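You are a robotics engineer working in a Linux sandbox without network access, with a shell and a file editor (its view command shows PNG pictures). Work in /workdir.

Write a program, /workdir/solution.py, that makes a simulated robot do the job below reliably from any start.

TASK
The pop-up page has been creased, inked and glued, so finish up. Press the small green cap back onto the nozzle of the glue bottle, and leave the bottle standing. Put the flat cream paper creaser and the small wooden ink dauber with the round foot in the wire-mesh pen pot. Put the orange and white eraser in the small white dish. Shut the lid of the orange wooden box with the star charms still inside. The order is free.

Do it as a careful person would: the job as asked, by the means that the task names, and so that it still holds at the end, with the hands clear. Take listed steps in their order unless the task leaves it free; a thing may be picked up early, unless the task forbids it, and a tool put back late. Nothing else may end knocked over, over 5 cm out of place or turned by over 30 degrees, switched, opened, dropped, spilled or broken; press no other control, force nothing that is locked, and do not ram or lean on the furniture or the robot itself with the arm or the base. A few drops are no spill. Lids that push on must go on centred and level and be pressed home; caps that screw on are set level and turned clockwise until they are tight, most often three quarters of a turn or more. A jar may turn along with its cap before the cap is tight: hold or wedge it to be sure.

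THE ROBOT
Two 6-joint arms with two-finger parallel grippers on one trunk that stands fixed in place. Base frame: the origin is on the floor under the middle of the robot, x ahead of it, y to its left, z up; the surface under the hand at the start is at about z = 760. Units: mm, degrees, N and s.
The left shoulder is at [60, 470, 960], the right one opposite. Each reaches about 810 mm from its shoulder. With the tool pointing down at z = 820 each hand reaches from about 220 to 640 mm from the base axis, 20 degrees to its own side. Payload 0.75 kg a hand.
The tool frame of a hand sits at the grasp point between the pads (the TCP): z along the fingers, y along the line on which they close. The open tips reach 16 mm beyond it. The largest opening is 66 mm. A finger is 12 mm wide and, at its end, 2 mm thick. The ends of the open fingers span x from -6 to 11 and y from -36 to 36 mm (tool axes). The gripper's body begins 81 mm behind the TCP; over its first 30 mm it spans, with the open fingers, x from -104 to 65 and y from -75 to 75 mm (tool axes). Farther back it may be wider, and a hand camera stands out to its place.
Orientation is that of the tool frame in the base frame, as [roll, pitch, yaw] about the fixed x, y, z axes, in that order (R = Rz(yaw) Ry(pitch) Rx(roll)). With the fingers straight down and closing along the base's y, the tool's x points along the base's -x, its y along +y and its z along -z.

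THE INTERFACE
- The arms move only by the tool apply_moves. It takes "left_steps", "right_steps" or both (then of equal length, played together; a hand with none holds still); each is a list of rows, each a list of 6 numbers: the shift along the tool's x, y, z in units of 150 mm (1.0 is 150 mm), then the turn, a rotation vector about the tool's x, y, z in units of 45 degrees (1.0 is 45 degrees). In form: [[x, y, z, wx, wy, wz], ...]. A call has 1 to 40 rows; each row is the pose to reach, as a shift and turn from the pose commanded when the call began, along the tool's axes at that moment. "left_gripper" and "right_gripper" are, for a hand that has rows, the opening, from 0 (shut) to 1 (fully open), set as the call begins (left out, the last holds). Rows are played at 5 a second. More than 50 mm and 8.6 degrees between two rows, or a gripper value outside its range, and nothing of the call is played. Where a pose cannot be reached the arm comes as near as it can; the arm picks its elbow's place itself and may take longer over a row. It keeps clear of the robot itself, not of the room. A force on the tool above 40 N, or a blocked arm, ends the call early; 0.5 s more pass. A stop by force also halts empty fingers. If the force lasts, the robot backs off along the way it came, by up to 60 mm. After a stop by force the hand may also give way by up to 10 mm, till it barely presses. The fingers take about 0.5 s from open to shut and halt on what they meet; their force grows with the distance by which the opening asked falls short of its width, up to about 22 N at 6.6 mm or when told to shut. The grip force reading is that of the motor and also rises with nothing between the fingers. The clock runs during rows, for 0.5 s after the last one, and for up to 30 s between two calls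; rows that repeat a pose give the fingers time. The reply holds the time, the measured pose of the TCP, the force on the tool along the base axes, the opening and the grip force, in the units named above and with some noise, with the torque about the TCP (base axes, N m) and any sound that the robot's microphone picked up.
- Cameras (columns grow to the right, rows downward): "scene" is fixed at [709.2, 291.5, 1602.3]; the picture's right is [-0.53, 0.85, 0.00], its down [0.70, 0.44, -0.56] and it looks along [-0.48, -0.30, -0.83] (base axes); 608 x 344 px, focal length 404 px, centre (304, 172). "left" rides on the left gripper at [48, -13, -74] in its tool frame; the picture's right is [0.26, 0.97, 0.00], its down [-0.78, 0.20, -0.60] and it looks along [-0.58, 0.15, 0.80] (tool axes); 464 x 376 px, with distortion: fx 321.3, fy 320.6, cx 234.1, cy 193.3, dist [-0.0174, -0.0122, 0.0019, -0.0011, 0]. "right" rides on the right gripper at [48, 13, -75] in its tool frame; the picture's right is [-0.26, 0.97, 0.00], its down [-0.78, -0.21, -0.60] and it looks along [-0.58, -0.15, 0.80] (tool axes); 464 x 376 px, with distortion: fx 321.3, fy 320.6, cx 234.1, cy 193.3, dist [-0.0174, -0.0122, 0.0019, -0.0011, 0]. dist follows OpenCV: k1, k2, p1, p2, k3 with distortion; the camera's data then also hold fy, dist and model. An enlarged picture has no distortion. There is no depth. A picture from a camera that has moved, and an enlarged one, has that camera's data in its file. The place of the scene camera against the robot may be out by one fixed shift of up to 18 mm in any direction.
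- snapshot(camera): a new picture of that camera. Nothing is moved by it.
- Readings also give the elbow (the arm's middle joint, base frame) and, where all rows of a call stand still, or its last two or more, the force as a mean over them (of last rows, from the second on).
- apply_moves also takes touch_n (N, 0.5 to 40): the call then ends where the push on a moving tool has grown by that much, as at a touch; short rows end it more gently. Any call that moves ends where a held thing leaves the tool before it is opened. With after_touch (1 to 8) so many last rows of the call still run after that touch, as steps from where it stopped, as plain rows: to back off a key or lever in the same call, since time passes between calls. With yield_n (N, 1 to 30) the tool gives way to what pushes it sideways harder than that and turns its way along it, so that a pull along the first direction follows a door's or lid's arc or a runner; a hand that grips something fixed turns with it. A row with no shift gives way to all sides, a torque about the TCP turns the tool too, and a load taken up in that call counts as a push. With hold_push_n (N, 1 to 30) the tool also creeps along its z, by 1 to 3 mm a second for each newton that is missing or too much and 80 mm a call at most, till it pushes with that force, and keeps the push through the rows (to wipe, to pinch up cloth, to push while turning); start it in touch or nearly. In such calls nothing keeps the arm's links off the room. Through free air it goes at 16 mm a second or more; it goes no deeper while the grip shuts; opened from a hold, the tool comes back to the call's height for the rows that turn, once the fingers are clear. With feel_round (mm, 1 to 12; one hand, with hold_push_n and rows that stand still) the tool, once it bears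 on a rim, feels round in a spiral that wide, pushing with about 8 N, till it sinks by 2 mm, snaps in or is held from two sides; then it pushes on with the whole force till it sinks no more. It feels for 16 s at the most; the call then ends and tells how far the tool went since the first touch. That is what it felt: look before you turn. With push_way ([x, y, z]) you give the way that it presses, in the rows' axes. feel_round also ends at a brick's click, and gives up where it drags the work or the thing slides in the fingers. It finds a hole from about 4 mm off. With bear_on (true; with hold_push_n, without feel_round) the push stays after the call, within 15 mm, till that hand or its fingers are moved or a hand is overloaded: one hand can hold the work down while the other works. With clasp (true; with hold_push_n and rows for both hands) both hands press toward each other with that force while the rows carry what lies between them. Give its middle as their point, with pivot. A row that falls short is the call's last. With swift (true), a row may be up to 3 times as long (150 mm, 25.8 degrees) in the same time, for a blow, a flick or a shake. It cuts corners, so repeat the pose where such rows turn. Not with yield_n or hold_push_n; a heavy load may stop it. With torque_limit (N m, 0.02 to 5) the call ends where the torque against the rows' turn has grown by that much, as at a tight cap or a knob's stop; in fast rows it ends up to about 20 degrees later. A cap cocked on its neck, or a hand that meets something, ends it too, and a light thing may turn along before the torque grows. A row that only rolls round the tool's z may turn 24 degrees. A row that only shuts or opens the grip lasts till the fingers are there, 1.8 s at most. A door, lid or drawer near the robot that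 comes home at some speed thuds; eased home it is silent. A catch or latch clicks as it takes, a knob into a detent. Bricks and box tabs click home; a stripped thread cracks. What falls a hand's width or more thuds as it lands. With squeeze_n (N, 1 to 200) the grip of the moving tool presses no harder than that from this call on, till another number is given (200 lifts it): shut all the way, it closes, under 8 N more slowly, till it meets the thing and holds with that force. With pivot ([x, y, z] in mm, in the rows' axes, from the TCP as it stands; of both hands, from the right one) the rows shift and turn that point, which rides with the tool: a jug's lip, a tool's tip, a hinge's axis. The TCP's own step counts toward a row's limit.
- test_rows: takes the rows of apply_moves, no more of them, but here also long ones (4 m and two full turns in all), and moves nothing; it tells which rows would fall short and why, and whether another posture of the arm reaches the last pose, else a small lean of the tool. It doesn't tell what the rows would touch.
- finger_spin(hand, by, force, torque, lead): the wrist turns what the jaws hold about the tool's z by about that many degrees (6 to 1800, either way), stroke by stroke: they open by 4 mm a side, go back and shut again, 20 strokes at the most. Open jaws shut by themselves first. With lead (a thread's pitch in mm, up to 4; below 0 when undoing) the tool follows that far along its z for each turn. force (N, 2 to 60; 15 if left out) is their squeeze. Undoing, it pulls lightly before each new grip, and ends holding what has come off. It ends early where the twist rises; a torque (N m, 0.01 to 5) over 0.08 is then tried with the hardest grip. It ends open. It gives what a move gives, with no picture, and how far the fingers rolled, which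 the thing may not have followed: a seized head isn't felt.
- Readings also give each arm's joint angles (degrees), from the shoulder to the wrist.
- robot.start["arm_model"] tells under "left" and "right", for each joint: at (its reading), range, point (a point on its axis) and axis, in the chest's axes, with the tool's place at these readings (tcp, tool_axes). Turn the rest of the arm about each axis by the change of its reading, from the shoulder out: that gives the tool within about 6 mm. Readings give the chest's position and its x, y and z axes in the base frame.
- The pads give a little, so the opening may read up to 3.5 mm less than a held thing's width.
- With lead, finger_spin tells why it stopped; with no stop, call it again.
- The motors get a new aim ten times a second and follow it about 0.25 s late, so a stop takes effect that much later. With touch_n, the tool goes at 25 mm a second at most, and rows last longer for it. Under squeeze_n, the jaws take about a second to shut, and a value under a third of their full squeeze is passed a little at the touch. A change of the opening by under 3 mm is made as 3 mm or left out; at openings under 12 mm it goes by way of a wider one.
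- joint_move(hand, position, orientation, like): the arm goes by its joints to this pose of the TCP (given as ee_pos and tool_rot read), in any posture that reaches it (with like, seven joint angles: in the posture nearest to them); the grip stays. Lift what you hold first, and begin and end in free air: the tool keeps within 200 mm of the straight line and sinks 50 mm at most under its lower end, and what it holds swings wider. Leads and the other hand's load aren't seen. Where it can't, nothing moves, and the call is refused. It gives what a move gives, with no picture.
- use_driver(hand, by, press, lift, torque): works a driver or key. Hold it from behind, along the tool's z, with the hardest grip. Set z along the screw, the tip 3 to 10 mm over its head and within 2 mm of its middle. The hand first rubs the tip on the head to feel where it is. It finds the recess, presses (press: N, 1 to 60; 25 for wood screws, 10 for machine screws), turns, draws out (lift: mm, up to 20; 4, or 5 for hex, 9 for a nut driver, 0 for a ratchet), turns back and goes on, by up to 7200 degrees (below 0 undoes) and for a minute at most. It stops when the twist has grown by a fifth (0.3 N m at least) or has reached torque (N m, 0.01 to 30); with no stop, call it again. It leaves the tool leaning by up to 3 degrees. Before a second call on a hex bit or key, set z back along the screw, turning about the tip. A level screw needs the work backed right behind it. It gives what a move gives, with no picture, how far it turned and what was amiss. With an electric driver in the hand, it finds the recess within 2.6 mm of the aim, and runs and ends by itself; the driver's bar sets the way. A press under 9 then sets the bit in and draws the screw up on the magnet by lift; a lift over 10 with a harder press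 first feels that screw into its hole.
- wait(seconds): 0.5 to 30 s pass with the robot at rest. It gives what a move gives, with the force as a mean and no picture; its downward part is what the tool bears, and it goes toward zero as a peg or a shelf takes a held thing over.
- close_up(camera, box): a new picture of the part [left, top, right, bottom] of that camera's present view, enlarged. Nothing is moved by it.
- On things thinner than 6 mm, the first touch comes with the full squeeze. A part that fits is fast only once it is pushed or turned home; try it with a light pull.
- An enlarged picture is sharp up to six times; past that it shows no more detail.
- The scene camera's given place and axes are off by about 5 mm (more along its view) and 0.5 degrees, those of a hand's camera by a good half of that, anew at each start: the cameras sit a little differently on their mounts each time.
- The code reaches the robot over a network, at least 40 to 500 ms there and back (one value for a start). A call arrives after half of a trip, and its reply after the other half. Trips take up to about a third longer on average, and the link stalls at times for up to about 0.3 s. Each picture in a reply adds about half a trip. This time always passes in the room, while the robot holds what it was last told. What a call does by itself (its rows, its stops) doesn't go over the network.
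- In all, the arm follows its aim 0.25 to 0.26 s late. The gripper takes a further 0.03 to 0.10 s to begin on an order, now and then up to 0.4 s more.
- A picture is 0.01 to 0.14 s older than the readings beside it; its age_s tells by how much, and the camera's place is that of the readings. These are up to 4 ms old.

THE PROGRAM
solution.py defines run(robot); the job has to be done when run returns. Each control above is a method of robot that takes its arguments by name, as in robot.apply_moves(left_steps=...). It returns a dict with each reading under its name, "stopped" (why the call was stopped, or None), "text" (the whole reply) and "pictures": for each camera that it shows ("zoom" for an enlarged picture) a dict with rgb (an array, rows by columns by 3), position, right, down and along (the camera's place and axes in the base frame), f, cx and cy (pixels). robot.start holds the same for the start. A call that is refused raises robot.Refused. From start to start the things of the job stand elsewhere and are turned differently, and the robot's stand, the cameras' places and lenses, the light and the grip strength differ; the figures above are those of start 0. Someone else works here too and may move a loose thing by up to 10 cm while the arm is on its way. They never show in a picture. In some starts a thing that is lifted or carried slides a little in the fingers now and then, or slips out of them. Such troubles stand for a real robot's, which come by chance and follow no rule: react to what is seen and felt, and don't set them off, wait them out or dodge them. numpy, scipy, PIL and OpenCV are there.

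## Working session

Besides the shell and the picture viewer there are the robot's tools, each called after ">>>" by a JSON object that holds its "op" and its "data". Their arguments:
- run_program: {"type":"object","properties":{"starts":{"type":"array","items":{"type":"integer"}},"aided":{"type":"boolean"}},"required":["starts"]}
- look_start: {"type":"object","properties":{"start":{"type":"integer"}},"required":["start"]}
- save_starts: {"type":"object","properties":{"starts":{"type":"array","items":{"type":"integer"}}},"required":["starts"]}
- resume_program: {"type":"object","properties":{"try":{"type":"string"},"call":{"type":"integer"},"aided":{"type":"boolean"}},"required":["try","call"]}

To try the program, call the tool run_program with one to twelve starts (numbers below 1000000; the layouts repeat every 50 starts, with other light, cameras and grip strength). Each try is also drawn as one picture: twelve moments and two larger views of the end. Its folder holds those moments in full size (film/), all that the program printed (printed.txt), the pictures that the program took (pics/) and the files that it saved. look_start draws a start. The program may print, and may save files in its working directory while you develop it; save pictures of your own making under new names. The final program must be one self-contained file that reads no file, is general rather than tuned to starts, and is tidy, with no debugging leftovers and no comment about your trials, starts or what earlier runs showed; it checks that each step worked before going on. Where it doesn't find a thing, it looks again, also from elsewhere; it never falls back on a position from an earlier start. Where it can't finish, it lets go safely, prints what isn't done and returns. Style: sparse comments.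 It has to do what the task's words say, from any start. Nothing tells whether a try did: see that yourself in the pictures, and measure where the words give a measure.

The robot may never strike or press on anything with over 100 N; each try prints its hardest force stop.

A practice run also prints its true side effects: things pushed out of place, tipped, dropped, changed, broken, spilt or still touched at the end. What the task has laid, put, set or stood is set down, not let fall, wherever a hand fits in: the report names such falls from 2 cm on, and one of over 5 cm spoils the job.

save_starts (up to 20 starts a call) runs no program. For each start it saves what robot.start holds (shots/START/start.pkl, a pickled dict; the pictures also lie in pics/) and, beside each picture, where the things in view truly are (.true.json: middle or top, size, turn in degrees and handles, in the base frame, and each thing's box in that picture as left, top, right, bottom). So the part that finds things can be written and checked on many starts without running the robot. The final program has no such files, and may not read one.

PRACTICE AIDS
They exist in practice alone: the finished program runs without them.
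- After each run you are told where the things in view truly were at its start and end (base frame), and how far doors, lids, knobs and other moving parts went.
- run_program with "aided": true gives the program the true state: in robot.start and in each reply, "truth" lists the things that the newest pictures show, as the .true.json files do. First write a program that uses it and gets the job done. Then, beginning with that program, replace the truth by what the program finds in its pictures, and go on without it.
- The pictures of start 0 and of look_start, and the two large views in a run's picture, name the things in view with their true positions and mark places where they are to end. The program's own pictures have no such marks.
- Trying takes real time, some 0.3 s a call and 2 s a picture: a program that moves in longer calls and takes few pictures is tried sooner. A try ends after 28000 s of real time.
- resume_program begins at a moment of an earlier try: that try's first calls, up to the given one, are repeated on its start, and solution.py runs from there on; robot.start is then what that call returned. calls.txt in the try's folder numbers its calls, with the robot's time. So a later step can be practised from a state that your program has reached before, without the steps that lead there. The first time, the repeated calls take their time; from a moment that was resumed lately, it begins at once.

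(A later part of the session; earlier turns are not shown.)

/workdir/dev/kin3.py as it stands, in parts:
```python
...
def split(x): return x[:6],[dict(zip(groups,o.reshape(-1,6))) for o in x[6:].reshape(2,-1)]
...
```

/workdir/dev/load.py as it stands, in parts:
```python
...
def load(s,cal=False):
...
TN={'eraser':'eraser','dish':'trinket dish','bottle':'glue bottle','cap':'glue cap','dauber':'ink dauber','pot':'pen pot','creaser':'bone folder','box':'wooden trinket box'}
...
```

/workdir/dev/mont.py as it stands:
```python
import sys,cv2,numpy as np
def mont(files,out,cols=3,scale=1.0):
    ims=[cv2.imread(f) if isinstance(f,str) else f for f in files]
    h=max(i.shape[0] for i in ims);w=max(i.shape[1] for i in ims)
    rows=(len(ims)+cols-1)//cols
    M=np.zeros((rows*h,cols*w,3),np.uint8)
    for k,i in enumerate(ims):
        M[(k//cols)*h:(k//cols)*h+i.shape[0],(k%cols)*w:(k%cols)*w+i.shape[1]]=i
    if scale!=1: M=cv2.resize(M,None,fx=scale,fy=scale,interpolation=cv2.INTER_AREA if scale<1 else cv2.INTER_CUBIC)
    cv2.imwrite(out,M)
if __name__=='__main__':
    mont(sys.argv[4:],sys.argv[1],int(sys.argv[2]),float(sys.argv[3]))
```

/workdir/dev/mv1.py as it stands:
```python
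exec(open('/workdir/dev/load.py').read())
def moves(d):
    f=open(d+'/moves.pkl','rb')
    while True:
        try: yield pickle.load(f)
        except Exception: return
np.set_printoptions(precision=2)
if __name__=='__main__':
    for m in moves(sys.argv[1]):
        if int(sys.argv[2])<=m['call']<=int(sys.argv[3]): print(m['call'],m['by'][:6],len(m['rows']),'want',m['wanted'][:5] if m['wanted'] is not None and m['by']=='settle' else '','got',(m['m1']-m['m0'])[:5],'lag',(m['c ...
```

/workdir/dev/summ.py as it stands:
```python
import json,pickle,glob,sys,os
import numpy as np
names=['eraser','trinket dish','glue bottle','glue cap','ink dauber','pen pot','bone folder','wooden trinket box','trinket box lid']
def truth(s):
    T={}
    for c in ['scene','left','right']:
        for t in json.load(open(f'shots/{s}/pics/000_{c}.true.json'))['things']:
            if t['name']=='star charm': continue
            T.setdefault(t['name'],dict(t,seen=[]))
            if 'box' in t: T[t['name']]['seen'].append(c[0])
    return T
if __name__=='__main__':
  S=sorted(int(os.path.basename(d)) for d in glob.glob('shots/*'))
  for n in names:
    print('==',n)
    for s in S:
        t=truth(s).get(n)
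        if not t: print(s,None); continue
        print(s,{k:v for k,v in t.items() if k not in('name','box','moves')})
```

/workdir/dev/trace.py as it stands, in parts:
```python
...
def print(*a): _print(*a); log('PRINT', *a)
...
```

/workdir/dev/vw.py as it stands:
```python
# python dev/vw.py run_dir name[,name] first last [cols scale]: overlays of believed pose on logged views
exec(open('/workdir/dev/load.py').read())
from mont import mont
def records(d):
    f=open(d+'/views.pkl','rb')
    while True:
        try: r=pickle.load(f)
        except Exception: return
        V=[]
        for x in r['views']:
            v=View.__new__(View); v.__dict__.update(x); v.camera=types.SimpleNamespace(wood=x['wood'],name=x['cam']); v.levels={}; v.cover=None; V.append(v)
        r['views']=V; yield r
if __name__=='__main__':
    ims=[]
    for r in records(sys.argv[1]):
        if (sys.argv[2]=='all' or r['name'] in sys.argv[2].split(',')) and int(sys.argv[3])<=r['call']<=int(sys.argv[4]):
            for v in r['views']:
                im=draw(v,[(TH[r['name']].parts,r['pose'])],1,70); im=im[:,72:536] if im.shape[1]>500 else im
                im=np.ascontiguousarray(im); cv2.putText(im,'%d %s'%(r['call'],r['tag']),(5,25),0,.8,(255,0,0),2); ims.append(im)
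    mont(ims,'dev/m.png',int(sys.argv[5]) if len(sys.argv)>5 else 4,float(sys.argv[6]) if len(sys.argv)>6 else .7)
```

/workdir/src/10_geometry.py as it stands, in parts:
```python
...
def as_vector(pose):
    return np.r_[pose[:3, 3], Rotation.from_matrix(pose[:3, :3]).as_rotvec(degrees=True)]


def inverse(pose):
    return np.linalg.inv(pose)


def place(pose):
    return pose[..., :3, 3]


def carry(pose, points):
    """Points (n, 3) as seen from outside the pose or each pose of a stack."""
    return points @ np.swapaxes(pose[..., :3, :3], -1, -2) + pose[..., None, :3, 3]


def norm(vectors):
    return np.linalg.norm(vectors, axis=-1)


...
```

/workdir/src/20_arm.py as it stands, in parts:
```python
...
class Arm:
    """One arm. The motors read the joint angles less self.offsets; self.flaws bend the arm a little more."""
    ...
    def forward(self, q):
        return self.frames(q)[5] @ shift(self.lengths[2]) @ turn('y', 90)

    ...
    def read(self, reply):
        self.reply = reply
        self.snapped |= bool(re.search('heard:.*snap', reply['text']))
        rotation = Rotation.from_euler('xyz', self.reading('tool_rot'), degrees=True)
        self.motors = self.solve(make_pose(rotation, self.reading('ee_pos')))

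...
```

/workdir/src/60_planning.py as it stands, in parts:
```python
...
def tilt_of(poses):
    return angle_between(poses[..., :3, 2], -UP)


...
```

```bash
cd /workdir; export OMP_NUM_THREADS=1 OPENBLAS_NUM_THREADS=1; cat dev/load.py; cat > dev/cap1.py <<'EOF'
exec(open('/workdir/dev/vw.py').read().split("if __name__")[0])
exec(open('/workdir/dev/mv1.py').read().split("np.set_print")[0].split('\n',1)[1])
import glob,os
np.set_printoptions(precision=1,suppress=True,sign=' ',floatmode='fixed')
st=pickle.load(open('shots/0/start.pkl','rb'))
R=types.SimpleNamespace(start=st)
rows=[]
for d in sys.argv[1:]:
    if not os.path.exists(d+'/moves.pkl'): continue
    M=list(moves(d)); recs=[]; G=[]
    for r in records(d):
        T=r['truth'].get(TN[r['name']])
        if r['tag']=='track' and r['name'] in('pot','dish','dauber','cap') and T and T['call']>=r['call']-1:
            e=(np.array(T['centre'])-place(r['pose']))[:2]
            if norm(e)<12: G.append(e)
        if r['name'] in('cap','bottle'): r['cams']=[v.pose for v in r['views']]; r['views']=None; recs.append(r)
    g=np.median(G,0)
    for r in recs:
        if r['tag']=='track' and r['name']=='bottle': b=r
        if r['tag']=='load':
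            S=[m for m in M if m['by']=='sink' and r['call']<m['call']<r['call']+12]
            if not S: continue
            m=S[0]; A=Arm(R,m['side']); tool=r['tool'][0]; h=inverse(tool)@r['pose']
            pre=[x for x in M if x['call']<=r['call'] and x['side']==m['side']][-1]
            f=lambda q:(A.forward(q+m['off'])@inverse(A.forward(pre['m1']+m['off']))@r['pose'])
            p0,p1=place(f(m['m0']))-place(b['pose']),place(f(m['m1']))-place(b['pose'])
            q=m['m0'].copy(); 
            while (place(f(q))-place(b['pose']))[2]>170: q[1]+=.02
            pc=place(f(q))-place(b['pose'])
            Tc,Tb=r['truth'].get('glue cap'),r['truth']['glue bottle']
            ec=np.array(Tc['centre'])[:2]-carry(r['pose'],np.array([[0,0,10.]]))[0,:2]-g if Tc['call']>=r['call']-1 else np.full(2,np.nan)
            eb=np.array(Tb['centre'])[:2]-place(b['pose'])[:2]-g
            miss=p1[2]>166
            print('%-12s'%d[5:],m['side'][0],'MISS' if miss else 'ok  ','at',pc[:2],'ec',ec,'eb',eb,'sum',pc[:2]+ec-eb,'tilt',Tc['tilt'],'hand',round(tilt_of(tool)),'cam',(r['cams'][1][:3,3]-place(r['pose']))[:2].round())
            rows.append([miss,*pc[:2],*ec,*eb,m['side']=='left',*(r['cams'][1][:3,3]-place(r['pose']))[:2]])
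np.save('dev/cap1.npy',np.array(rows,float))
EOF
python dev/cap1.py runs/022* runs/023* runs/025* runs/026* 2>&1 | tail -70
```

```text
from scipy.optimize import least_squares
import sys,pickle,glob,time,os,types
sys.path.insert(0,'/workdir/dev')
exec(''.join(open(f).read() for f in sorted(glob.glob('/workdir/src/*.py'))))
np.set_printoptions(suppress=True, precision=1, linewidth=190)
LOGS={int(p.split('start')[1].split('/')[0]):p for p in sorted(glob.glob('/workdir/runs/009_*/log.pkl')+glob.glob('/workdir/runs/01[12]_*/log.pkl'))}
def mkview(d,cam):
    v=View.__new__(View); v.__dict__.update(d); v.pose=v.given_pose; v.camera=cam; v.levels={}; v.cover=None
    if cam.arm: v.motors=cam.arm.solve(v.given_pose@inverse(cam.given_mount))
    return v
def load(s,cal=False):
    L=pickle.load(open(LOGS[s],'rb')); robot=types.SimpleNamespace(start=L['start'])
    arms=[Arm(robot,k) for k in('left','right')]; A=dict(left=arms[0].camera,right=arms[1].camera,low=arms[1].camera); sc=Camera(robot)
    scene=[mkview(d,sc) for d in L['scene']]
    hand=[mkview(d,A[k]) for k,d in L['hand'] if k!='low']; low=[mkview(d,A[k]) for k,d in L['hand'] if k=='low']
    tips=[(mkview(d,A[k]),float(w)) for k,w,d in L['tips']]
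    tips=[(v,w,find_finger_corners(v,w)) for v,w in tips]
    if cal:
        C=Calibration(arms,scene,tips); C._apply(pickle.load(open('/workdir/dev/cal_%d.pkl'%s,'rb'))[0])
        for v in scene+hand+low: v.pose=v.camera.true_pose(v)
        f='/workdir/dev/wood_%d.pkl'%s
        if not os.path.exists(f): pickle.dump([wood_tint([v for v in scene[1:]+hand if v.camera is c]) for c in (sc,A['left'],A['right'])],open(f,'wb'))
        sc.wood,A['left'].wood,A['right'].wood=pickle.load(open(f,'rb'))
    return L,arms,scene,hand,low,tips
TN={'eraser':'eraser','dish':'trinket dish','bottle':'glue bottle','cap':'glue cap','dauber':'ink dauber','pot':'pen pot','creaser':'bone folder','box':'wooden trinket box'}
def true_pose(name,T):
    t=T[TN[name]]; return shift(*t['centre'][:2],760)@turn('z',t['yaw']+(90 if name=='box' else 0))
def draw(v,items,k=2,count=400):
    im=cv2.resize(np.ascontiguousarray(v.rgb[...,::-1]),None,fx=k,fy=k,interpolation=cv2.INTER_CUBIC)
    for parts,pose in items:
        if ((place(pose)-place(v.pose))@v.pose[:3,2])<30: continue
        P,N,C=outline(parts,pose,v,count)
        for u in (v.project(carry(pose,P))+0.5)*k-0.5:
            if np.abs(u).max()<5000: cv2.circle(im,tuple(int(x) for x in (u*4).round()),4,(0,0,255),-1,cv2.LINE_AA,2)
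    return im

from summ import truth
YS=dict(eraser=8,creaser=4,box=6)

TH={t.name:t for t in make_things()}; PARTS={n:t.parts for n,t in TH.items()}
022_start14  r ok   at [-1.9 -0.0] ec [ 1.1 -0.1] eb [ 1.6  0.1] sum [-2.4 -0.2] tilt 1 hand 12 cam [-61.0  -2.0]
022_start15  r MISS at [-1.3 -1.1] ec [ 0.0 -0.2] eb [ 0.8  1.0] sum [-2.1 -2.4] tilt 1 hand 18 cam [-64.0 -12.0]
022_start15  r MISS at [ 0.2 -0.7] ec [-0.9 -0.4] eb [ 0.8  1.1] sum [-1.5 -2.3] tilt 0 hand 18 cam [-61.0  24.0]
022_start15  r ok   at [-0.9 -1.0] ec [ 0.9  0.2] eb [ 0.4  1.1] sum [-0.5 -1.9] tilt 0 hand 18 cam [ 16.0 -64.0]
022_start16  r ok   at [ 0.3  0.3] ec [-1.4 -0.5] eb [-1.1  0.7] sum [-0.1 -1.0] tilt 0 hand 11 cam [-59.0 -13.0]
022_start17  r ok   at [-0.6 -0.5] ec [ 1.5  0.6] eb [ 1.4  1.1] sum [-0.5 -1.0] tilt 0 hand 14 cam [-70.0   1.0]
022_start18  r MISS at [-1.3 -2.2] ec [ 1.2 -0.3] eb [ 1.1  1.2] sum [-1.1 -3.6] tilt 1 hand 39 cam [-92.0 -18.0]
022_start18  r ok   at [-1.4 -0.4] ec [ 1.3 -0.7] eb [ 1.3  1.0] sum [-1.4 -2.0] tilt 1 hand 39 cam [-93.0  -5.0]
022_start19  r ok   at [-1.1 -1.6] ec [-1.6 -0.2] eb [-1.8 -0.7] sum [-0.9 -1.0] tilt 1 hand 46 cam [-87.0 -26.0]
022_start20  r ok   at [-0.6 -0.0] ec [ 1.5  0.1] eb [ 1.5  1.3] sum [-0.7 -1.2] tilt 4 hand 28 cam [-77.0   1.0]
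022_start21  r ok   at [-1.4  0.5] ec [-0.0 -1.7] eb [-0.2 -0.9] sum [-1.3 -0.3] tilt 1 hand 10 cam [-60.0  -9.0]
023_start21  r ok   at [-1.2  0.2] ec [-0.5 -0.8] eb [-0.1 -0.8] sum [-1.7  0.3] tilt 0 hand 10 cam [-47.0  40.0]
023_start22  r ok   at [-1.4 -0.7] ec [ 0.1 -0.4] eb [-0.0  0.3] sum [-1.3 -1.4] tilt 0 hand 5 cam [-55.0  -3.0]
023_start23  r MISS at [ 0.8 -1.8] ec [ 0.7 -0.2] eb [ 1.1  0.9] sum [ 0.4 -2.9] tilt 0 hand 8 cam [-55.0 -12.0]
023_start23  r ok   at [-0.4 -1.2] ec [ 0.1  0.3] eb [ 0.9  0.6] sum [-1.1 -1.5] tilt 0 hand 7 cam [-50.0  26.0]
023_start24  l MISS at [-2.1  1.7] ec [-1.9  0.4] eb [-2.5  0.8] sum [-1.5  1.3] tilt 1 hand 29 cam [-67.0  43.0]
023_start24  l ok   at [-0.6 -0.2] ec [-2.5  0.5] eb [-2.5  0.8] sum [-0.5 -0.6] tilt 0 hand 29 cam [-67.0  43.0]
023_start25  r ok   at [-0.3 -0.7] ec [ 1.9 -0.2] eb [ 1.4  1.1] sum [ 0.2 -2.0] tilt 1 hand 13 cam [-35.0 -59.0]
023_start26  r ok   at [-1.6  0.4] ec [-1.3 -0.5] eb [-1.6  0.6] sum [-1.2 -0.6] tilt 0 hand 9 cam [-61.0 -23.0]
023_start28  r ok   at [-0.4 -0.0] ec [-1.8  1.5] eb [-2.4  1.4] sum [ 0.3  0.0] tilt 0 hand 11 cam [-66.0  -3.0]
025_start53  r ok   at [-1.0 -0.5] ec [-2.0 -1.3] eb [-2.2 -0.4] sum [-0.9 -1.4] tilt 0 hand 7 cam [-56.0  15.0]
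025_start55  r ok   at [-1.3 -0.3] ec [-3.0 -0.0] eb [-2.6  0.1] sum [-1.8 -0.4] tilt 0 hand 13 cam [-56.0  24.0]
025_start56  r ok   at [-1.9 -1.1] ec [ 0.6  0.4] eb [-0.3  0.3] sum [-1.1 -1.1] tilt 0 hand 16 cam [-27.0 -63.0]
025_start57  r ok   at [-0.4 -1.2] ec [-1.2  0.5] eb [-0.9  1.8] sum [-0.6 -2.4] tilt 3 hand 37 cam [-81.0  42.0]
025_start58  r ok   at [-1.4 -1.1] ec [-0.4 -0.2] eb [-0.5 -0.4] sum [-1.3 -0.9] tilt 1 hand 28 cam [ 50.0 -57.0]
025_start59  r ok   at [-0.9 -0.4] ec [ 0.4  0.7] eb [ 0.3  1.0] sum [-0.8 -0.7] tilt 1 hand 11 cam [-65.0  14.0]
025_start60  r ok   at [-1.9 -0.8] ec [ 1.6 -0.7] eb [ 1.4  0.3] sum [-1.8 -1.8] tilt 1 hand 32 cam [-66.0 -53.0]
025_start61  r ok   at [-1.1 -1.1] ec [ 1.0 -0.4] eb [ 1.1  0.9] sum [-1.2 -2.4] tilt 0 hand 18 cam [-69.0  -1.0]
026_start56  r ok   at [-0.9 -1.1] ec [ 0.2  0.2] eb [-0.7  0.6] sum [-0.0 -1.5] tilt 1 hand 17 cam [-65.0 -17.0]
026_start62  r ok   at [-1.0 -1.4] ec [ 1.6  1.0] eb [ 1.3  1.4] sum [-0.7 -1.8] tilt 1 hand 28 cam [-58.0 -54.0]
026_start63  r MISS at [-0.1 -2.7] ec [-1.3 -0.5] eb [-1.2  0.3] sum [-0.2 -3.5] tilt 0 hand 43 cam [ 32.0 -87.0]
026_start63  r MISS at [-1.3 -2.0] ec [-1.4 -0.2] eb [-1.0  0.1] sum [-1.7 -2.2] tilt 0 hand 43 cam [ 17.0 -92.0]
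026_start63  r MISS at [-1.6 -2.2] ec [-0.9 -0.6] eb [-1.0  0.5] sum [-1.5 -3.3] tilt 1 hand 43 cam [-25.0 -90.0]
026_start63  r MISS at [-2.2 -1.0] ec [-1.3 -1.3] eb [-1.0 -0.1] sum [-2.4 -2.2] tilt 1 hand 43 cam [-93.0 -12.0]
026_start63  r ok   at [-0.9 -0.4] ec [-1.1 -0.6] eb [-1.0  0.3] sum [-1.0 -1.3] tilt 1 hand 43 cam [-93.0   4.0]
026_start64  r MISS at [-2.0 -1.1] ec [-0.1  0.4] eb [ 0.2  1.3] sum [-2.3 -2.0] tilt 0 hand 11 cam [-55.0 -28.0]
026_start64  r ok   at [-1.7 -0.9] ec [-0.7  0.4] eb [-0.4  0.7] sum [-2.1 -1.2] tilt 3 hand 11 cam [-61.0   8.0]
026_start65  r ok   at [-0.5 -0.5] ec [ 0.0  0.0] eb [-0.1  0.4] sum [-0.4 -0.9] tilt 0 hand 17 cam [-69.0 -17.0]
026_start66  r ok   at [-0.9  0.0] ec [-2.8  0.2] eb [-2.1  0.1] sum [-1.6  0.1] tilt 1 hand 12 cam [-41.0  50.0]
026_start67  r ok   at [-0.2  0.7] ec [ 2.1  0.9] eb [ 1.4  0.9] sum [ 0.5  0.7] tilt 0 hand 10 cam [-19.0 -62.0]
026_start68  r ok   at [-1.5 -0.4] ec [ 1.4 -0.2] eb [ 1.4  1.2] sum [-1.4 -1.7] tilt 1 hand 39 cam [-90.0  18.0]
```

```bash
cd /workdir; export OMP_NUM_THREADS=1 OPENBLAS_NUM_THREADS=1; python dev/mv1.py runs/026_start63 172 242; python dev/mv1.py runs/026_start64 163 192
```

```text
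177 follow 1 want  got [ 0.26 -0.09 -0.03 -0.05 -0.36] lag [-0.08 -3.09  0.31  0.48 -0.22]
178 settle 2 want [ 0.   -0.43  0.   -0.3   0.  ] got [ 0.02 -0.53  0.11 -0.64 -0.04] lag [-0.09 -2.96  0.2   0.27 -0.18]
179 settle 2 want [0.   0.   0.   0.25 0.  ] got [ 0.   -0.12  0.15  0.11 -0.12] lag [-0.09 -2.84  0.05  0.41 -0.05]
180 sink 10 want  got [-0.03  1.71 -0.13  0.61  0.04] lag [ 0.03  0.71 -0.17 -0.62 -0.04]
181 follow 2 want  got [-0.05 -1.73 -1.08 -0.35  1.22] lag [-0.11 -2.78 -0.99  0.29  0.56]
182 follow 2 want  got [ 0.02 -5.73  9.92  1.43 -9.56] lag [ 0.13 -2.89  0.46  0.51 -0.66]
186 follow 1 want  got [ 0.34  0.7   0.72 -0.29 -1.2 ] lag [ 0.16 -0.12 -0.05 -0.02 -0.33]
192 follow 1 want  got [ 0.25  0.08 -0.45 -0.15 -0.17] lag [ 0.1  -2.79 -0.73  0.38 -0.22]
193 settle 2 want [ 0.   -0.32  0.    0.12  0.  ] got [ 0.03 -0.14 -0.53  0.06 -0.06] lag [ 0.06 -2.97 -0.19  0.44 -0.15]
194 settle 2 want [0.   0.   0.49 0.   0.  ] got [-0.01 -0.1  -0.   -0.02  0.02] lag [ 0.07 -2.85  0.47  0.46 -0.17]
195 settle 2 want [0.   0.   0.49 0.   0.  ] got [ 0.01 -0.16  0.85  0.04 -0.22] lag [ 0.06 -2.7   0.12  0.42  0.05]
196 sink 9 want  got [-0.04  1.73 -0.25  0.57 -0.03] lag [ 0.04  0.64 -0.05 -0.58  0.03]
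197 follow 2 want  got [ 0.04 -1.62 -1.56 -1.15  1.8 ] lag [-0.02 -2.99 -0.54  0.19  0.09]
198 follow 7 want  got [  3.14 -11.61  19.27  -0.04 -25.62] lag [ 0.22 -2.82  0.44  0.29 -0.37]
202 follow 1 want  got [ 0.36  0.62  0.68 -0.16 -1.02] lag [ 0.18 -0.08  0.05  0.4  -0.3 ]
208 follow 1 want  got [ 0.23  0.52 -0.99 -0.46  0.47] lag [ 0.11 -0.39 -0.39  0.18 -0.15]
209 settle 2 want [ 0.   -0.28  0.    0.   -0.11] got [-0.    0.04 -0.25 -0.27  0.13] lag [ 0.11 -2.52 -0.14  0.45 -0.41]
210 sink 9 want  got [-0.02  1.58 -0.4   0.47  0.21] lag [ 0.02  0.64  0.1  -0.48 -0.21]
211 follow 2 want  got [ 0.07 -2.22 -0.51 -1.44  0.91] lag [ 0.05 -2.77 -0.37  0.31 -0.08]
212 follow 15 want  got [ 20.49  -2.97   4.8  -82.81  -8.22] lag [ 0.22 -0.23  0.04 -0.38 -0.13]
216 follow 1 want  got [-0.04  1.18  0.1  -0.32 -0.68] lag [ 0.2  -0.13  0.15 -0.92 -0.42]
222 follow 1 want  got [ 0.19  0.18 -0.38 -0.45  0.01] lag [-0.05 -2.17 -0.58 -0.29 -0.31]
223 settle 2 want [ 0.    0.    0.   -0.56  0.28] got [ 0.03  0.03 -0.16 -0.43  0.38] lag [-0.08 -2.2  -0.42 -0.42  0.07]
224 settle 2 want [ 0.    0.    0.   -0.13  0.14] got [-0.01 -0.07  0.04 -0.46  0.17] lag [-0.07 -2.12 -0.46 -0.08  0.13]
225 settle 2 want [0.   0.   0.   0.28 0.  ] got [ 0.01 -0.05  0.03  0.38 -0.  ] lag [-0.08 -2.08 -0.49 -0.06  0.14]
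226 sink 10 want  got [-0.01  1.76 -0.6   0.   -0.  ] lag [ 0.01  0.63  0.3  -0.01  0.  ]
227 follow 2 want  got [-0.23 -2.4  -0.44  2.41  0.88] lag [ 0.11 -2.49 -0.58 -0.47  0.18]
228 follow 2 want  got [ 2.02  2.62 -4.1  -3.41  8.08] lag [ 0.25 -0.19 -0.83 -0.41  0.51]
232 follow 1 want  got [ 0.02  1.25  0.25 -0.94 -0.73] lag [ 0.17 -0.43  0.49 -0.44 -0.56]
238 follow 1 want  got [-0.22 -0.11 -0.21  0.31 -0.24] lag [-0.01 -2.57 -0.61 -0.11 -0.09]
239 sink 9 want  got [-0.07  2.15  0.08  0.23 -0.29] lag [ 0.07  0.04 -0.38 -0.24  0.29]
240 sink 7 want  got [ 0.01  0.92 -0.17 -0.44 -0.09] lag [-0.01  0.73 -0.13  0.43  0.09]
241 press 2 want  got [ 0.03 -1.4   3.4  -3.46 -3.74] lag [ 0.22  0.77  1.43  0.93 -0.48]
242 press 2 want  got [-0.05 -0.2   0.4   0.14 -0.26] lag [0.35 1.39 0.93 1.92 0.38]
167 follow 1 want  got [-0.06  0.25 -0.37 -0.04  0.39] lag [-0.08 -0.24 -0.72  0.33  0.1 ]
168 settle 2 want [ 0.   -0.27  0.    0.28 -0.21] got [-0.02 -0.42  0.07  0.6  -0.2 ] lag [-0.06 -1.94 -0.79  0.01 -0.18]
169 settle 2 want [ 0.    0.    0.   -0.24 -0.1 ] got [-0.08 -0.11 -0.05 -0.25 -0.06] lag [ 0.02 -1.83 -0.74 -0.06 -0.23]
170 settle 2 want [0.   0.25 0.   0.17 0.  ] got [ 0.07  0.17 -0.03 -0.02 -0.24] lag [-0.05 -0.02 -0.71  0.23  0.01]
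171 settle 2 want [0.   0.   0.   0.   0.28] got [-0.02  0.15 -0.03 -0.01 -0.02] lag [-0.03 -0.17 -0.67  0.24  0.47]
172 settle 2 want [0.   0.   0.   0.   0.33] got [-0.    0.01 -0.03  0.04  0.74] lag [-0.03 -0.18 -0.64  0.2   0.06]
173 settle 2 want [ 0.    0.    0.    0.   -0.32] got [-0.01  0.06 -0.    0.09 -0.05] lag [-0.03 -0.23 -0.64  0.11 -0.45]
174 sink 9 want  got [ 0.02  1.78 -0.33 -0.15 -0.06] lag [-0.02  1.01  0.03  0.14  0.06]
175 follow 2 want  got [-0.03 -2.14 -1.21 -0.03  1.84] lag [ 0.19 -2.4  -0.56 -0.27  0.08]
176 follow 8 want  got [ 3.06  1.44 -2.05 -7.59  2.68] lag [ 0.12 -0.3  -0.68 -0.09  0.21]
180 follow 1 want  got [-0.49  0.27  1.78  0.48 -2.1 ] lag [ 0.11 -0.1  -0.11 -0.03 -0.26]
186 follow 1 want  got [-0.06 -0.16 -0.08 -0.08  0.04] lag [ 0.39 -2.15 -0.96 -0.29  0.3 ]
187 settle 2 want [ 0.    0.    0.    0.4  -0.35] got [ 0.16 -0.07 -0.34  0.35 -0.15] lag [ 0.23 -2.08 -0.62  0.1  -0.37]
188 settle 2 want [ 0.    0.    0.   -0.24  0.24] got [-0.06 -0.09  0.    0.07  0.17] lag [ 0.29 -1.99 -0.62 -0.38  0.24]
189 settle 2 want [ 0.    0.27  0.   -0.18  0.  ] got [ 0.15  0.5  -0.12 -0.51  0.39] lag [ 0.13 -0.33 -0.51 -0.04 -0.14]
190 sink 9 want  got [-0.01  2.77  0.08  0.06 -0.08] lag [ 0.01 -0.08 -0.38 -0.07  0.08]
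191 sink 6 want  got [-0.07  0.87 -0.06 -0.06 -0.31] lag [ 0.07  0.99 -0.24  0.05  0.31]
192 press 2 want  got [ 0.04 -2.9   4.92 -0.09 -7.13] lag [ 0.18  0.61  1.25  0.09 -0.82]
```

```bash
cd /workdir; export OMP_NUM_THREADS=1 OPENBLAS_NUM_THREADS=1; sed -i "s/'at',pc\[:2\]/'p0',p0,'at',pc[:2],'p1',p1/; s/,'cam',(r\['cams'\]\[1\]\[:3,3\]-place(r\['pose'\]))\[:2\].round())/)/" dev/cap1.py; python dev/cap1.py runs/025* runs/026* 2>&1 | cut -c1-170; python - <<'EOF'
import pickle
st=pickle.load(open('/workdir/shots/0/start.pkl','rb')); print(st['arm_model']['right']['point'], st['chest position'])
st=pickle.load(open('/workdir/shots/13/start.pkl','rb')); print(st['arm_model']['right']['point'], st['chest position'])
EOF
```

```text
025_start53  r ok   p0 [ -0.6  -0.0 184.2] at [-1.0 -0.5] p1 [ -1.2  -1.1 157.1] ec [-2.0 -1.3] eb [-2.2 -0.4] sum [-0.9 -1.4] tilt 0 hand 7
025_start55  r ok   p0 [ -0.9   0.1 183.9] at [-1.3 -0.3] p1 [ -1.6  -0.1 159.4] ec [-3.0 -0.0] eb [-2.6  0.1] sum [-1.8 -0.4] tilt 0 hand 13
025_start56  r ok   p0 [ -1.5  -0.8 183.4] at [-1.9 -1.1] p1 [ -2.4  -1.7 156.9] ec [ 0.6  0.4] eb [-0.3  0.3] sum [-1.1 -1.1] tilt 0 hand 16
025_start57  r ok   p0 [ -0.0  -0.7 184.2] at [-0.4 -1.2] p1 [ -1.8  -0.9 156.8] ec [-1.2  0.5] eb [-0.9  1.8] sum [-0.6 -2.4] tilt 3 hand 37
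025_start58  r ok   p0 [ -0.9  -0.8 180.5] at [-1.4 -1.1] p1 [ -0.8  -2.2 157.4] ec [-0.4 -0.2] eb [-0.5 -0.4] sum [-1.3 -0.9] tilt 1 hand 28
025_start59  r ok   p0 [ -0.4   0.0 185.3] at [-0.9 -0.4] p1 [ -1.2  -1.1 159.1] ec [ 0.4  0.7] eb [ 0.3  1.0] sum [-0.8 -0.7] tilt 1 hand 11
025_start60  r ok   p0 [ -1.6  -0.4 182.9] at [-1.9 -0.8] p1 [ -0.8  -0.8 164.6] ec [ 1.6 -0.7] eb [ 1.4  0.3] sum [-1.8 -1.8] tilt 1 hand 32
025_start61  r ok   p0 [ -0.6  -0.7 183.4] at [-1.1 -1.1] p1 [ -1.4  -1.2 158.5] ec [ 1.0 -0.4] eb [ 1.1  0.9] sum [-1.2 -2.4] tilt 0 hand 18
026_start56  r ok   p0 [ -0.4  -0.7 184.2] at [-0.9 -1.1] p1 [ -2.0  -1.0 157.2] ec [ 0.2  0.2] eb [-0.7  0.6] sum [-0.0 -1.5] tilt 1 hand 17
026_start62  r ok   p0 [ -0.5  -0.9 183.1] at [-1.0 -1.4] p1 [ -1.9  -2.8 158.4] ec [ 1.6  1.0] eb [ 1.3  1.4] sum [-0.7 -1.8] tilt 1 hand 28
026_start63  r MISS p0 [  0.4  -2.4 182.4] at [-0.1 -2.7] p1 [ -0.5  -1.1 168.7] ec [-1.3 -0.5] eb [-1.2  0.3] sum [-0.2 -3.5] tilt 0 hand 43
026_start63  r MISS p0 [ -0.8  -1.7 180.8] at [-1.3 -2.0] p1 [ -0.7  -0.3 167.4] ec [-1.4 -0.2] eb [-1.0  0.1] sum [-1.7 -2.2] tilt 0 hand 43
026_start63  r MISS p0 [ -1.2  -1.9 180.2] at [-1.6 -2.2] p1 [ -1.2  -0.4 168.6] ec [-0.9 -0.6] eb [-1.0  0.5] sum [-1.5 -3.3] tilt 1 hand 43
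026_start63  r MISS p0 [ -1.9  -0.6 182.4] at [-2.2 -1.0] p1 [ -0.4   1.0 169.7] ec [-1.3 -1.3] eb [-1.0 -0.1] sum [-2.4 -2.2] tilt 1 hand 43
026_start63  r ok   p0 [ -0.7   0.0 179.4] at [-0.9 -0.4] p1 [ -1.5  -0.5 158.4] ec [-1.1 -0.6] eb [-1.0  0.3] sum [-1.0 -1.3] tilt 1 hand 43
026_start64  r MISS p0 [ -1.5  -0.7 182.4] at [-2.0 -1.1] p1 [ -0.3  -0.2 170.0] ec [-0.1  0.4] eb [ 0.2  1.3] sum [-2.3 -2.0] tilt 0 hand 11
026_start64  r ok   p0 [ -1.3  -0.5 181.6] at [-1.7 -0.9] p1 [ -2.5  -1.4 159.0] ec [-0.7  0.4] eb [-0.4  0.7] sum [-2.1 -1.2] tilt 3 hand 11
026_start65  r ok   p0 [ -0.1  -0.1 184.2] at [-0.5 -0.5] p1 [ -1.9  -1.3 157.5] ec [ 0.0  0.0] eb [-0.1  0.4] sum [-0.4 -0.9] tilt 0 hand 17
026_start66  r ok   p0 [ -0.4   0.4 184.6] at [-0.9  0.0] p1 [ -1.2  -0.0 160.0] ec [-2.8  0.2] eb [-2.1  0.1] sum [-1.6  0.1] tilt 1 hand 12
026_start67  r ok   p0 [   0.3    1.1  185.4] at [-0.2  0.7] p1 [ -1.5  -0.7 158.3] ec [ 2.1  0.9] eb [ 1.4  0.9] sum [ 0.5  0.7] tilt 0 hand 10
026_start68  r ok   p0 [ -1.2  -0.1 180.6] at [-1.5 -0.4] p1 [ -2.3  -1.3 157.2] ec [ 1.4 -0.2] eb [ 1.4  1.2] sum [-1.4 -1.7] tilt 1 hand 39
[[60.0, -470.0, -48.0], [60.0, -470.0, 0.0], [60.0, -470.0, 0.0], [146.1, -360.9, 272.5], [270.0, -204.1, 279.7], [332.0, -125.7, 283.4], [330.9, -126.4, 178.6]] [-0.1, -0.0, 960.2]
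[[60.0, -470.0, -48.1], [60.0, -470.0, 0.0], [60.0, -470.0, 0.0], [137.9, -373.3, 279.5], [263.3, -217.6, 282.3], [326.0, -139.7, 283.7], [325.3, -140.8, 179.0]] [-0.2, 0.1, 960.1]
```

```bash
cd /workdir; export OMP_NUM_THREADS=1 OPENBLAS_NUM_THREADS=1; python - <<'EOF'
s=open('dev/cap1.py').read()
s=s.replace("pre=[x for x in M if x['call']<=r['call'] and x['side']==m['side']][-1]","pre=[x for x in M if x['call']>r['call'] and x['side']==m['side']][0]").replace("pre['m1']","pre['m0']")
open('dev/cap1.py','w').write(s)
EOF
python dev/cap1.py runs/025* runs/026* 2>&1 | cut -c1-170; cat src/30_camera.py | sed -n '/class Camera/,$p'; sed -n '/def way_out/,/^def [a-z]*_\?[a-z]*(.*/p' src/60_planning.py
```

```text
025_start53  r ok   p0 [  0.2  -0.3 185.5] at [-0.2 -0.8] p1 [ -0.3  -1.3 158.5] ec [-2.0 -1.3] eb [-2.2 -0.4] sum [-0.1 -1.7] tilt 0 hand 7
025_start55  r ok   p0 [ -0.2   0.0 183.9] at [-0.6 -0.4] p1 [ -0.9  -0.1 159.4] ec [-3.0 -0.0] eb [-2.6  0.1] sum [-1.1 -0.5] tilt 0 hand 13
025_start56  r ok   p0 [  0.0  -0.4 183.7] at [-0.5 -0.7] p1 [ -0.9  -1.3 157.1] ec [ 0.6  0.4] eb [-0.3  0.3] sum [ 0.4 -0.7] tilt 0 hand 16
025_start57  r ok   p0 [  0.1  -0.5 184.1] at [-0.3 -1.0] p1 [ -1.6  -0.7 156.7] ec [-1.2  0.5] eb [-0.9  1.8] sum [-0.5 -2.2] tilt 3 hand 37
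025_start58  r ok   p0 [   0.1    0.3  181.1] at [-0.3  0.0] p1 [  0.3  -1.1 157.9] ec [-0.4 -0.2] eb [-0.5 -0.4] sum [-0.3  0.2] tilt 1 hand 28
025_start59  r ok   p0 [ -0.2  -0.1 185.6] at [-0.7 -0.5] p1 [ -1.0  -1.1 159.5] ec [ 0.4  0.7] eb [ 0.3  1.0] sum [-0.6 -0.8] tilt 1 hand 11
025_start60  r ok   p0 [ -0.5   0.2 182.6] at [-0.8 -0.2] p1 [  0.3  -0.2 164.3] ec [ 1.6 -0.7] eb [ 1.4  0.3] sum [-0.7 -1.2] tilt 1 hand 32
025_start61  r ok   p0 [ -0.3  -0.4 183.4] at [-0.8 -0.8] p1 [ -1.1  -0.9 158.4] ec [ 1.0 -0.4] eb [ 1.1  0.9] sum [-0.9 -2.1] tilt 0 hand 18
026_start56  r ok   p0 [  0.5  -0.4 185.3] at [-0.0 -0.8] p1 [ -1.1  -0.6 158.2] ec [ 0.2  0.2] eb [-0.7  0.6] sum [ 0.9 -1.2] tilt 1 hand 17
026_start62  r ok   p0 [ -0.2   0.5 183.4] at [-0.7  0.1] p1 [ -1.6  -1.3 158.6] ec [ 1.6  1.0] eb [ 1.3  1.4] sum [-0.4 -0.3] tilt 1 hand 28
026_start63  r MISS p0 [  0.2  -0.5 183.6] at [-0.4 -0.8] p1 [ -0.7   0.9 169.8] ec [-1.3 -0.5] eb [-1.2  0.3] sum [-0.5 -1.6] tilt 0 hand 43
026_start63  r MISS p0 [ -0.5  -0.2 183.0] at [-1.0 -0.5] p1 [ -0.3   1.2 169.6] ec [-1.4 -0.2] eb [-1.0  0.1] sum [-1.4 -0.7] tilt 0 hand 43
026_start63  r MISS p0 [  0.2  -0.1 181.9] at [-0.3 -0.4] p1 [   0.2    1.5  170.3] ec [-0.9 -0.6] eb [-1.0  0.5] sum [-0.1 -1.5] tilt 1 hand 43
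026_start63  r MISS p0 [ -0.3  -0.3 183.7] at [-0.7 -0.8] p1 [   1.1    1.4  171.0] ec [-1.3 -1.3] eb [-1.0 -0.1] sum [-0.9 -1.9] tilt 1 hand 43
026_start63  r ok   p0 [   0.5    0.2  181.7] at [ 0.2 -0.2] p1 [ -0.3  -0.2 160.6] ec [-1.1 -0.6] eb [-1.0  0.3] sum [ 0.2 -1.1] tilt 1 hand 43
026_start64  r MISS p0 [ -1.0  -0.6 183.3] at [-1.5 -1.0] p1 [  0.2  -0.2 170.9] ec [-0.1  0.4] eb [ 0.2  1.3] sum [-1.8 -2.0] tilt 0 hand 11
026_start64  r ok   p0 [ -0.5  -0.4 182.5] at [-1.0 -0.8] p1 [ -1.7  -1.3 159.9] ec [-0.7  0.4] eb [-0.4  0.7] sum [-1.3 -1.1] tilt 3 hand 11
026_start65  r ok   p0 [   0.2    0.6  184.6] at [-0.2  0.1] p1 [ -1.6  -0.6 157.9] ec [ 0.0  0.0] eb [-0.1  0.4] sum [-0.1 -0.3] tilt 0 hand 17
026_start66  r ok   p0 [   0.0    0.1  184.8] at [-0.5 -0.3] p1 [ -0.8  -0.3 160.2] ec [-2.8  0.2] eb [-2.1  0.1] sum [-1.1 -0.2] tilt 1 hand 12
026_start67  r ok   p0 [   0.4    0.3  184.9] at [-0.1 -0.1] p1 [ -1.4  -1.5 157.9] ec [ 2.1  0.9] eb [ 1.4  0.9] sum [ 0.6 -0.1] tilt 0 hand 10
026_start68  r ok   p0 [   0.1    0.0  183.0] at [-0.2 -0.4] p1 [ -1.0  -1.1 159.5] ec [ 1.4 -0.2] eb [ 1.4  1.2] sum [-0.1 -1.7] tilt 1 hand 39
class Camera:
    """The scene camera, or the camera of an arm. self.error leads from its given place to its true one."""

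    def __init__(self, robot, arm=None):
        self.robot, self.arm, self.name = robot, arm, arm.side if arm else 'scene'
        self.frame = View(robot.start['pictures'][self.name], self)
        self.given_mount = inverse(arm.forward(arm.motors)) @ self.frame.given_pose if arm else None
        self.error, self.wood = np.eye(4), None

    @property
    def mount(self):
        return self.given_mount @ self.error

    def true_pose(self, view):
        if self.arm is None:
            return view.given_pose @ self.error
        joints = view.motors + self.arm.offsets
        return self.arm.forward(joints) @ self.arm.flaw(joints) @ self.mount

    def present_frame(self):
        """What the whole picture would cover now."""
        self.frame.pose = self.arm.pose @ self.mount if self.arm else self.true_pose(self.frame)
        return self.frame

    def shoot(self, pixel=None, zoom=1.0):
        half = self.frame.size / 2 / zoom
        middle = half if pixel is None else np.clip(pixel, half, self.frame.size - half)
        box = np.clip(np.r_[middle - half, middle + half], 0, np.tile(self.frame.size, 2))
        view = View(self.robot.close_up(camera=self.name, box=box.round(1).tolist())['pictures']['zoom'], self)
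        if self.arm:
            view.motors = self.arm.motors = self.arm.solve(view.given_pose @ inverse(self.given_mount))
        view.pose = self.true_pose(view)
        return view

    def shoot_at(self, point, span):
        """A picture of about the span around the point, or of the part of the view that is nearest to it."""
        frame = self.present_frame()
        zoom = frame.size.min() * norm(point - place(frame.pose)) / (frame.f * span)
        return self.shoot(frame.project(point), np.clip(zoom, 1, 6))


def way_out(arm, contact, step, bottom):
    """Rows of poses from each contact, along its step to the standoff, and on to a safe height."""
    standoff = moved(contact, step)
    onward = place(lifted(arm, standoff, bottom + step[..., 2])) - place(standoff)
    return np.stack([moved(contact, step * share) for share in (0, 0.2, 0.45, 0.7)]
                    + [moved(standoff, onward * share) for share in (0, 0.25, 0.5, 1)], -3)


def gap_to(thing, centres, radii):
```

```bash
cd /workdir; export OMP_NUM_THREADS=1 OPENBLAS_NUM_THREADS=1; cat > dev/creep.py <<'EOF'
exec(open('/workdir/dev/mv1.py').read().split("np.set_print")[0])
np.set_printoptions(precision=2,suppress=True,sign=' ',floatmode='fixed')
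st=pickle.load(open('shots/0/start.pkl','rb')); R=types.SimpleNamespace(start=st)
for d in sys.argv[1:]:
    M=list(moves(d))
    for side in('left','right'):
        A=Arm(R,side); S=[m for m in M if m['side']==side]; D=[]
        for a,b in zip(S,S[1:]):
            if np.abs(a['m1']-b['m0']).max()>0:
                v=as_vector(inverse(A.forward(a['m1']))@A.forward(b['m0'])); D.append(v)
                if len(sys.argv)==2: print(a['call'],side[0],a['by'][:6],len(a['rows']),'tool',v,'dq',b['m0']-a['m1'],'moved',np.sign(a['rows'][-1]-(a['rows'][-3] if len(a['rows'])>2 else a['c0'])).astype(int))
        print(d,side,len(D),'median',np.median(D,0),'sd',np.std(D,0))
EOF
python dev/creep.py runs/026_start63 | tail -42; python dev/creep.py runs/026*
```

```text
310 l follow 24 tool [ 0.25 -0.19 -0.74 -0.01 -0.01 -0.05] dq [-0.09 -0.09  0.13  0.06  0.09 -0.16] moved [-1  1  1  1 -1 -1]
314 l follow 6 tool [ 1.02 -0.46 -0.93  0.03  0.04  0.01] dq [-0.13 -0.09  0.24  0.10  0.09 -0.21] moved [-1  1  1  1 -1 -1]
327 l follow 26 tool [-1.12 -0.11 -0.39 -0.14 -0.06 -0.07] dq [ 0.13 -0.08  0.11 -0.11  0.14  0.11] moved [ 1  1 -1 -1  1 -1]
runs/026_start63 left 26 median [-0.38 -0.25 -0.49 -0.04 -0.06 -0.01] sd [ 0.52  0.59  0.34  0.06  0.07  0.04]
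7 r grip 3 tool [ 0.07 -0.25 -0.25  0.00  0.03  0.01] dq [-0.05 -0.01 -0.04 -0.00  0.08 -0.04] moved [ 0  0  0  0  0  0]
49 r follow 6 tool [ 0.15  0.39 -0.34 -0.02  0.02 -0.06] dq [ 0.07  0.00 -0.07  0.03  0.08  0.01] moved [ 1  1 -1  1 -1  1]
51 r follow 7 tool [ 0.32  0.28 -0.63  0.03 -0.07 -0.00] dq [ 0.11 -0.03 -0.10 -0.07  0.09  0.13] moved [ 1  1 -1  1 -1  1]
53 r follow 7 tool [ 0.21  0.20 -0.51 -0.03  0.04 -0.05] dq [ 0.01  0.00 -0.10  0.05  0.10 -0.04] moved [ 1  1 -1 -1  1  1]
55 r follow 14 tool [ 1.27  0.13 -0.43 -0.06 -0.08 -0.10] dq [-0.14 -0.23  0.25  0.10 -0.04 -0.25] moved [-1 -1  1  1 -1 -1]
57 r follow 13 tool [ 1.13  1.54  0.43 -0.11 -0.07 -0.02] dq [-0.25 -0.10  0.17  0.04  0.02 -0.27] moved [-1 -1  1 -1 -1 -1]
59 r follow 14 tool [ 1.63  0.39 -0.67 -0.10 -0.06  0.01] dq [-0.37 -0.20  0.21  0.18  0.21 -0.40] moved [-1 -1  1  1 -1  1]
61 r follow 21 tool [ 0.06  1.49 -0.17 -0.02 -0.19 -0.02] dq [-0.37 -0.25  0.04  0.40  0.00 -0.65] moved [ 1 -1  1 -1 -1 -1]
63 r follow 11 tool [ 0.06  1.02 -0.68  0.07 -0.14 -0.04] dq [-0.18 -0.10 -0.03  0.43  0.19 -0.55] moved [ 1  1 -1  1 -1 -1]
65 r follow 17 tool [ 1.46  1.89 -0.83 -0.02 -0.12  0.04] dq [-0.30  0.21 -0.41 -0.02  0.35 -0.22] moved [-1  1 -1  1  1  1]
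67 r follow 13 tool [ 0.28  1.02 -0.41 -0.00 -0.05  0.03] dq [ 0.02 -0.28  0.37  0.07 -0.09  0.11] moved [ 1  1 -1 -1 -1  1]
69 r follow 33 tool [-0.34  0.15 -0.77  0.02  0.00  0.02] dq [-0.06  0.14 -0.31  0.01  0.19  0.07] moved [-1 -1  1  1  1  1]
71 r follow 9 tool [-0.02  0.35 -0.79  0.12 -0.13  0.24] dq [-0.07  0.09 -0.32 -0.14  0.38  0.38] moved [ 1 -1  1  1 -1  1]
73 r follow 14 tool [ 0.37  0.26 -0.42  0.05 -0.05 -0.07] dq [ 0.06  0.12 -0.21 -0.02  0.17 -0.04] moved [ 1 -1  1 -1  1  1]
75 r follow 20 tool [-0.66  1.44 -0.85  0.04 -0.12 -0.00] dq [-0.45 -0.11 -0.02  0.40  0.37 -0.67] moved [-1 -1  1  1 -1  1]
77 r follow 10 tool [-0.46  1.25 -0.66  0.13 -0.06 -0.02] dq [-0.13  0.28 -0.38 -0.13  0.27 -0.01] moved [-1  1 -1  1  1 -1]
82 r follow 14 tool [ 0.37 -0.14 -0.65 -0.02 -0.04 -0.02] dq [ 0.00 -0.14  0.12  0.00 -0.02 -0.02] moved [ 1  1 -1 -1 -1  1]
86 r follow 6 tool [ 0.64  0.29  0.06  0.01  0.03 -0.07] dq [ 0.05 -0.09  0.18 -0.00 -0.05 -0.01] moved [-1  1  1 -1 -1  1]
98 r follow 8 tool [-0.20  0.07 -0.76 -0.01  0.03 -0.03] dq [-0.03  0.10 -0.29  0.02  0.21 -0.03] moved [-1  1 -1  1  1  1]
103 r follow 30 tool [ 0.96  1.29 -0.55 -0.03 -0.13 -0.02] dq [-0.21 -0.11  0.11  0.08  0.11 -0.22] moved [ 1  1 -1  1 -1 -1]
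107 r follow 10 tool [ 1.03  1.58 -0.19 -0.08 -0.10 -0.04] dq [-0.21 -0.11  0.19  0.03  0.06 -0.27] moved [ 1  1  1  1 -1 -1]
121 r follow 19 tool [ 1.07  0.37 -0.38 -0.05 -0.08 -0.00] dq [ 0.03 -0.45  0.78  0.04 -0.42  0.04] moved [ 1  1 -1 -1 -1  1]
125 r follow 10 tool [ 1.01  0.39 -0.09 -0.11 -0.04 -0.00] dq [ 0.00 -0.28  0.57  0.11 -0.33 -0.03] moved [-1  1 -1 -1 -1  1]
142 r follow 26 tool [-0.18  1.54 -0.62 -0.07 -0.13 -0.02] dq [-0.10 -0.24  0.26  0.09  0.08 -0.13] moved [ 1 -1  1 -1 -1 -1]
147 r follow 18 tool [ 1.18  1.64 -0.56 -0.13 -0.01 -0.05] dq [ 0.18  0.17 -0.18  0.01  0.01  0.07] moved [ 1  1 -1 -1 -1  1]
151 r follow 10 tool [ 1.45 -0.31 -0.43 -0.02 -0.05 -0.06] dq [ 0.13 -0.05  0.31 -0.20 -0.05  0.33] moved [-1  1  1 -1 -1  1]
167 r follow 27 tool [ 1.63  0.85 -1.17 -0.13 -0.11  0.04] dq [-0.25 -0.11  0.26  0.10  0.17 -0.26] moved [-1  1  1  1 -1 -1]
171 r follow 1 tool [ 2.14  0.68 -0.24 -0.21 -0.06  0.03] dq [-0.21  0.03  0.20  0.05  0.17 -0.28] moved [ 1  1  1 -1 -1 -1]
182 r follow 2 tool [ 1.50  0.81 -0.80 -0.06 -0.13  0.69] dq [-0.21 -0.18  0.43  0.18  0.00  0.32] moved [ 1 -1  1  1 -1  1]
186 r follow 1 tool [ 2.42  0.71  0.87 -0.25  0.01  0.08] dq [-0.15  0.07  0.30  0.06  0.05 -0.28] moved [ 1  1  1 -1 -1 -1]
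198 r follow 7 tool [ 1.53  0.51 -1.14 -0.04 -0.02  0.08] dq [-0.16 -0.27  0.45  0.18 -0.01 -0.26] moved [ 1 -1  1  1 -1  1]
202 r follow 1 tool [ 2.60  1.21  0.05 -0.18  0.02  0.09] dq [-0.14 -0.19  0.64  0.33 -0.08 -0.46] moved [ 1  1  1  1 -1 -1]
212 r follow 15 tool [ 1.67 -0.01 -0.42  0.08 -0.13 -0.09] dq [ 0.17 -0.15  0.47 -0.54 -0.10  0.58] moved [ 1  1  1 -1 -1  1]
216 r follow 1 tool [ 1.95  0.24 -0.16  0.03  0.05 -0.11] dq [ 0.14 -0.08  0.35 -0.21 -0.06  0.29] moved [ 1  1  1 -1 -1  1]
228 r follow 2 tool [ 0.33 -0.02 -0.47  0.13 -0.05  0.07] dq [ 0.10 -0.02  0.03 -0.13  0.17  0.24] moved [ 1  1 -1 -1  1  1]
232 r follow 1 tool [ 2.40  0.15  0.76 -0.02 -0.00 -0.19] dq [ 0.11  0.02  0.43 -0.29 -0.23  0.33] moved [ 1  1  1 -1 -1  1]
248 r follow 6 tool [ 0.74  0.44 -0.83 -0.04  0.06 -0.05] dq [ 0.11 -0.06 -0.00  0.07  0.09 -0.00] moved [-1  1 -1  1  1 -1]
runs/026_start63 right 37 median [ 0.96  0.39 -0.47 -0.02 -0.05 -0.02] sd [ 0.86  0.60  0.44  0.08  0.06  0.13]
runs/026_start56 left 26 median [-0.08 -0.43 -0.06 -0.07  0.02 -0.05] sd [ 0.43  0.41  0.26  0.07  0.08  0.03]
runs/026_start56 right 29 median [-0.09  0.66  0.22 -0.04  0.02 -0.01] sd [ 0.82  0.49  0.31  0.08  0.09  0.06]
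runs/026_start62 left 21 median [-0.33 -0.31 -0.25  0.03  0.05 -0.02] sd [ 0.38  0.39  0.32  0.10  0.07  0.04]
runs/026_start62 right 34 median [ 0.22 -0.07 -0.35  0.03  0.03  0.02] sd [ 0.76  0.48  0.54  0.06  0.06  0.09]
runs/026_start63 left 26 median [-0.38 -0.25 -0.49 -0.04 -0.06 -0.01] sd [ 0.52  0.59  0.34  0.06  0.07  0.04]
runs/026_start63 right 37 median [ 0.96  0.39 -0.47 -0.02 -0.05 -0.02] sd [ 0.86  0.60  0.44  0.08  0.06  0.13]
runs/026_start64 left 26 median [ 0.16 -0.19 -0.09 -0.04  0.03 -0.01] sd [ 0.37  0.45  0.16  0.05  0.06  0.04]
runs/026_start64 right 31 median [ 0.04  0.42  0.08 -0.02  0.01 -0.01] sd [ 0.77  0.49  0.43  0.04  0.05  0.04]
runs/026_start65 left 34 median [-0.03  0.47 -0.03 -0.06 -0.05 -0.02] sd [ 0.46  0.45  0.46  0.10  0.11  0.05]
runs/026_start65 right 34 median [ 0.14 -0.29  0.08 -0.04 -0.09  0.02] sd [ 0.30  0.33  0.24  0.10  0.09  0.05]
runs/026_start66 left 29 median [-0.09 -0.00  0.06  0.00 -0.01 -0.00] sd [ 0.49  0.53  0.33  0.04  0.06  0.04]
runs/026_start66 right 29 median [ 0.13 -0.34  0.08  0.03 -0.01 -0.01] sd [ 0.32  0.54  0.29  0.06  0.04  0.04]
runs/026_start67 left 26 median [ 0.48  0.04  0.05  0.06 -0.07 -0.05] sd [ 0.40  0.51  0.34  0.08  0.09  0.09]
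runs/026_start67 right 29 median [-0.53 -0.00 -0.41  0.01 -0.07 -0.02] sd [ 0.61  0.60  0.44  0.08  0.10  0.05]
runs/026_start68 left 34 median [-0.81 -0.34 -0.04  0.13 -0.04  0.02] sd [ 0.76  0.64  0.36  0.12  0.10  0.12]
runs/026_start68 right 35 median [ 0.53 -0.03 -0.21  0.06 -0.06  0.03] sd [ 0.71  0.50  0.41  0.12  0.09  0.07]
```

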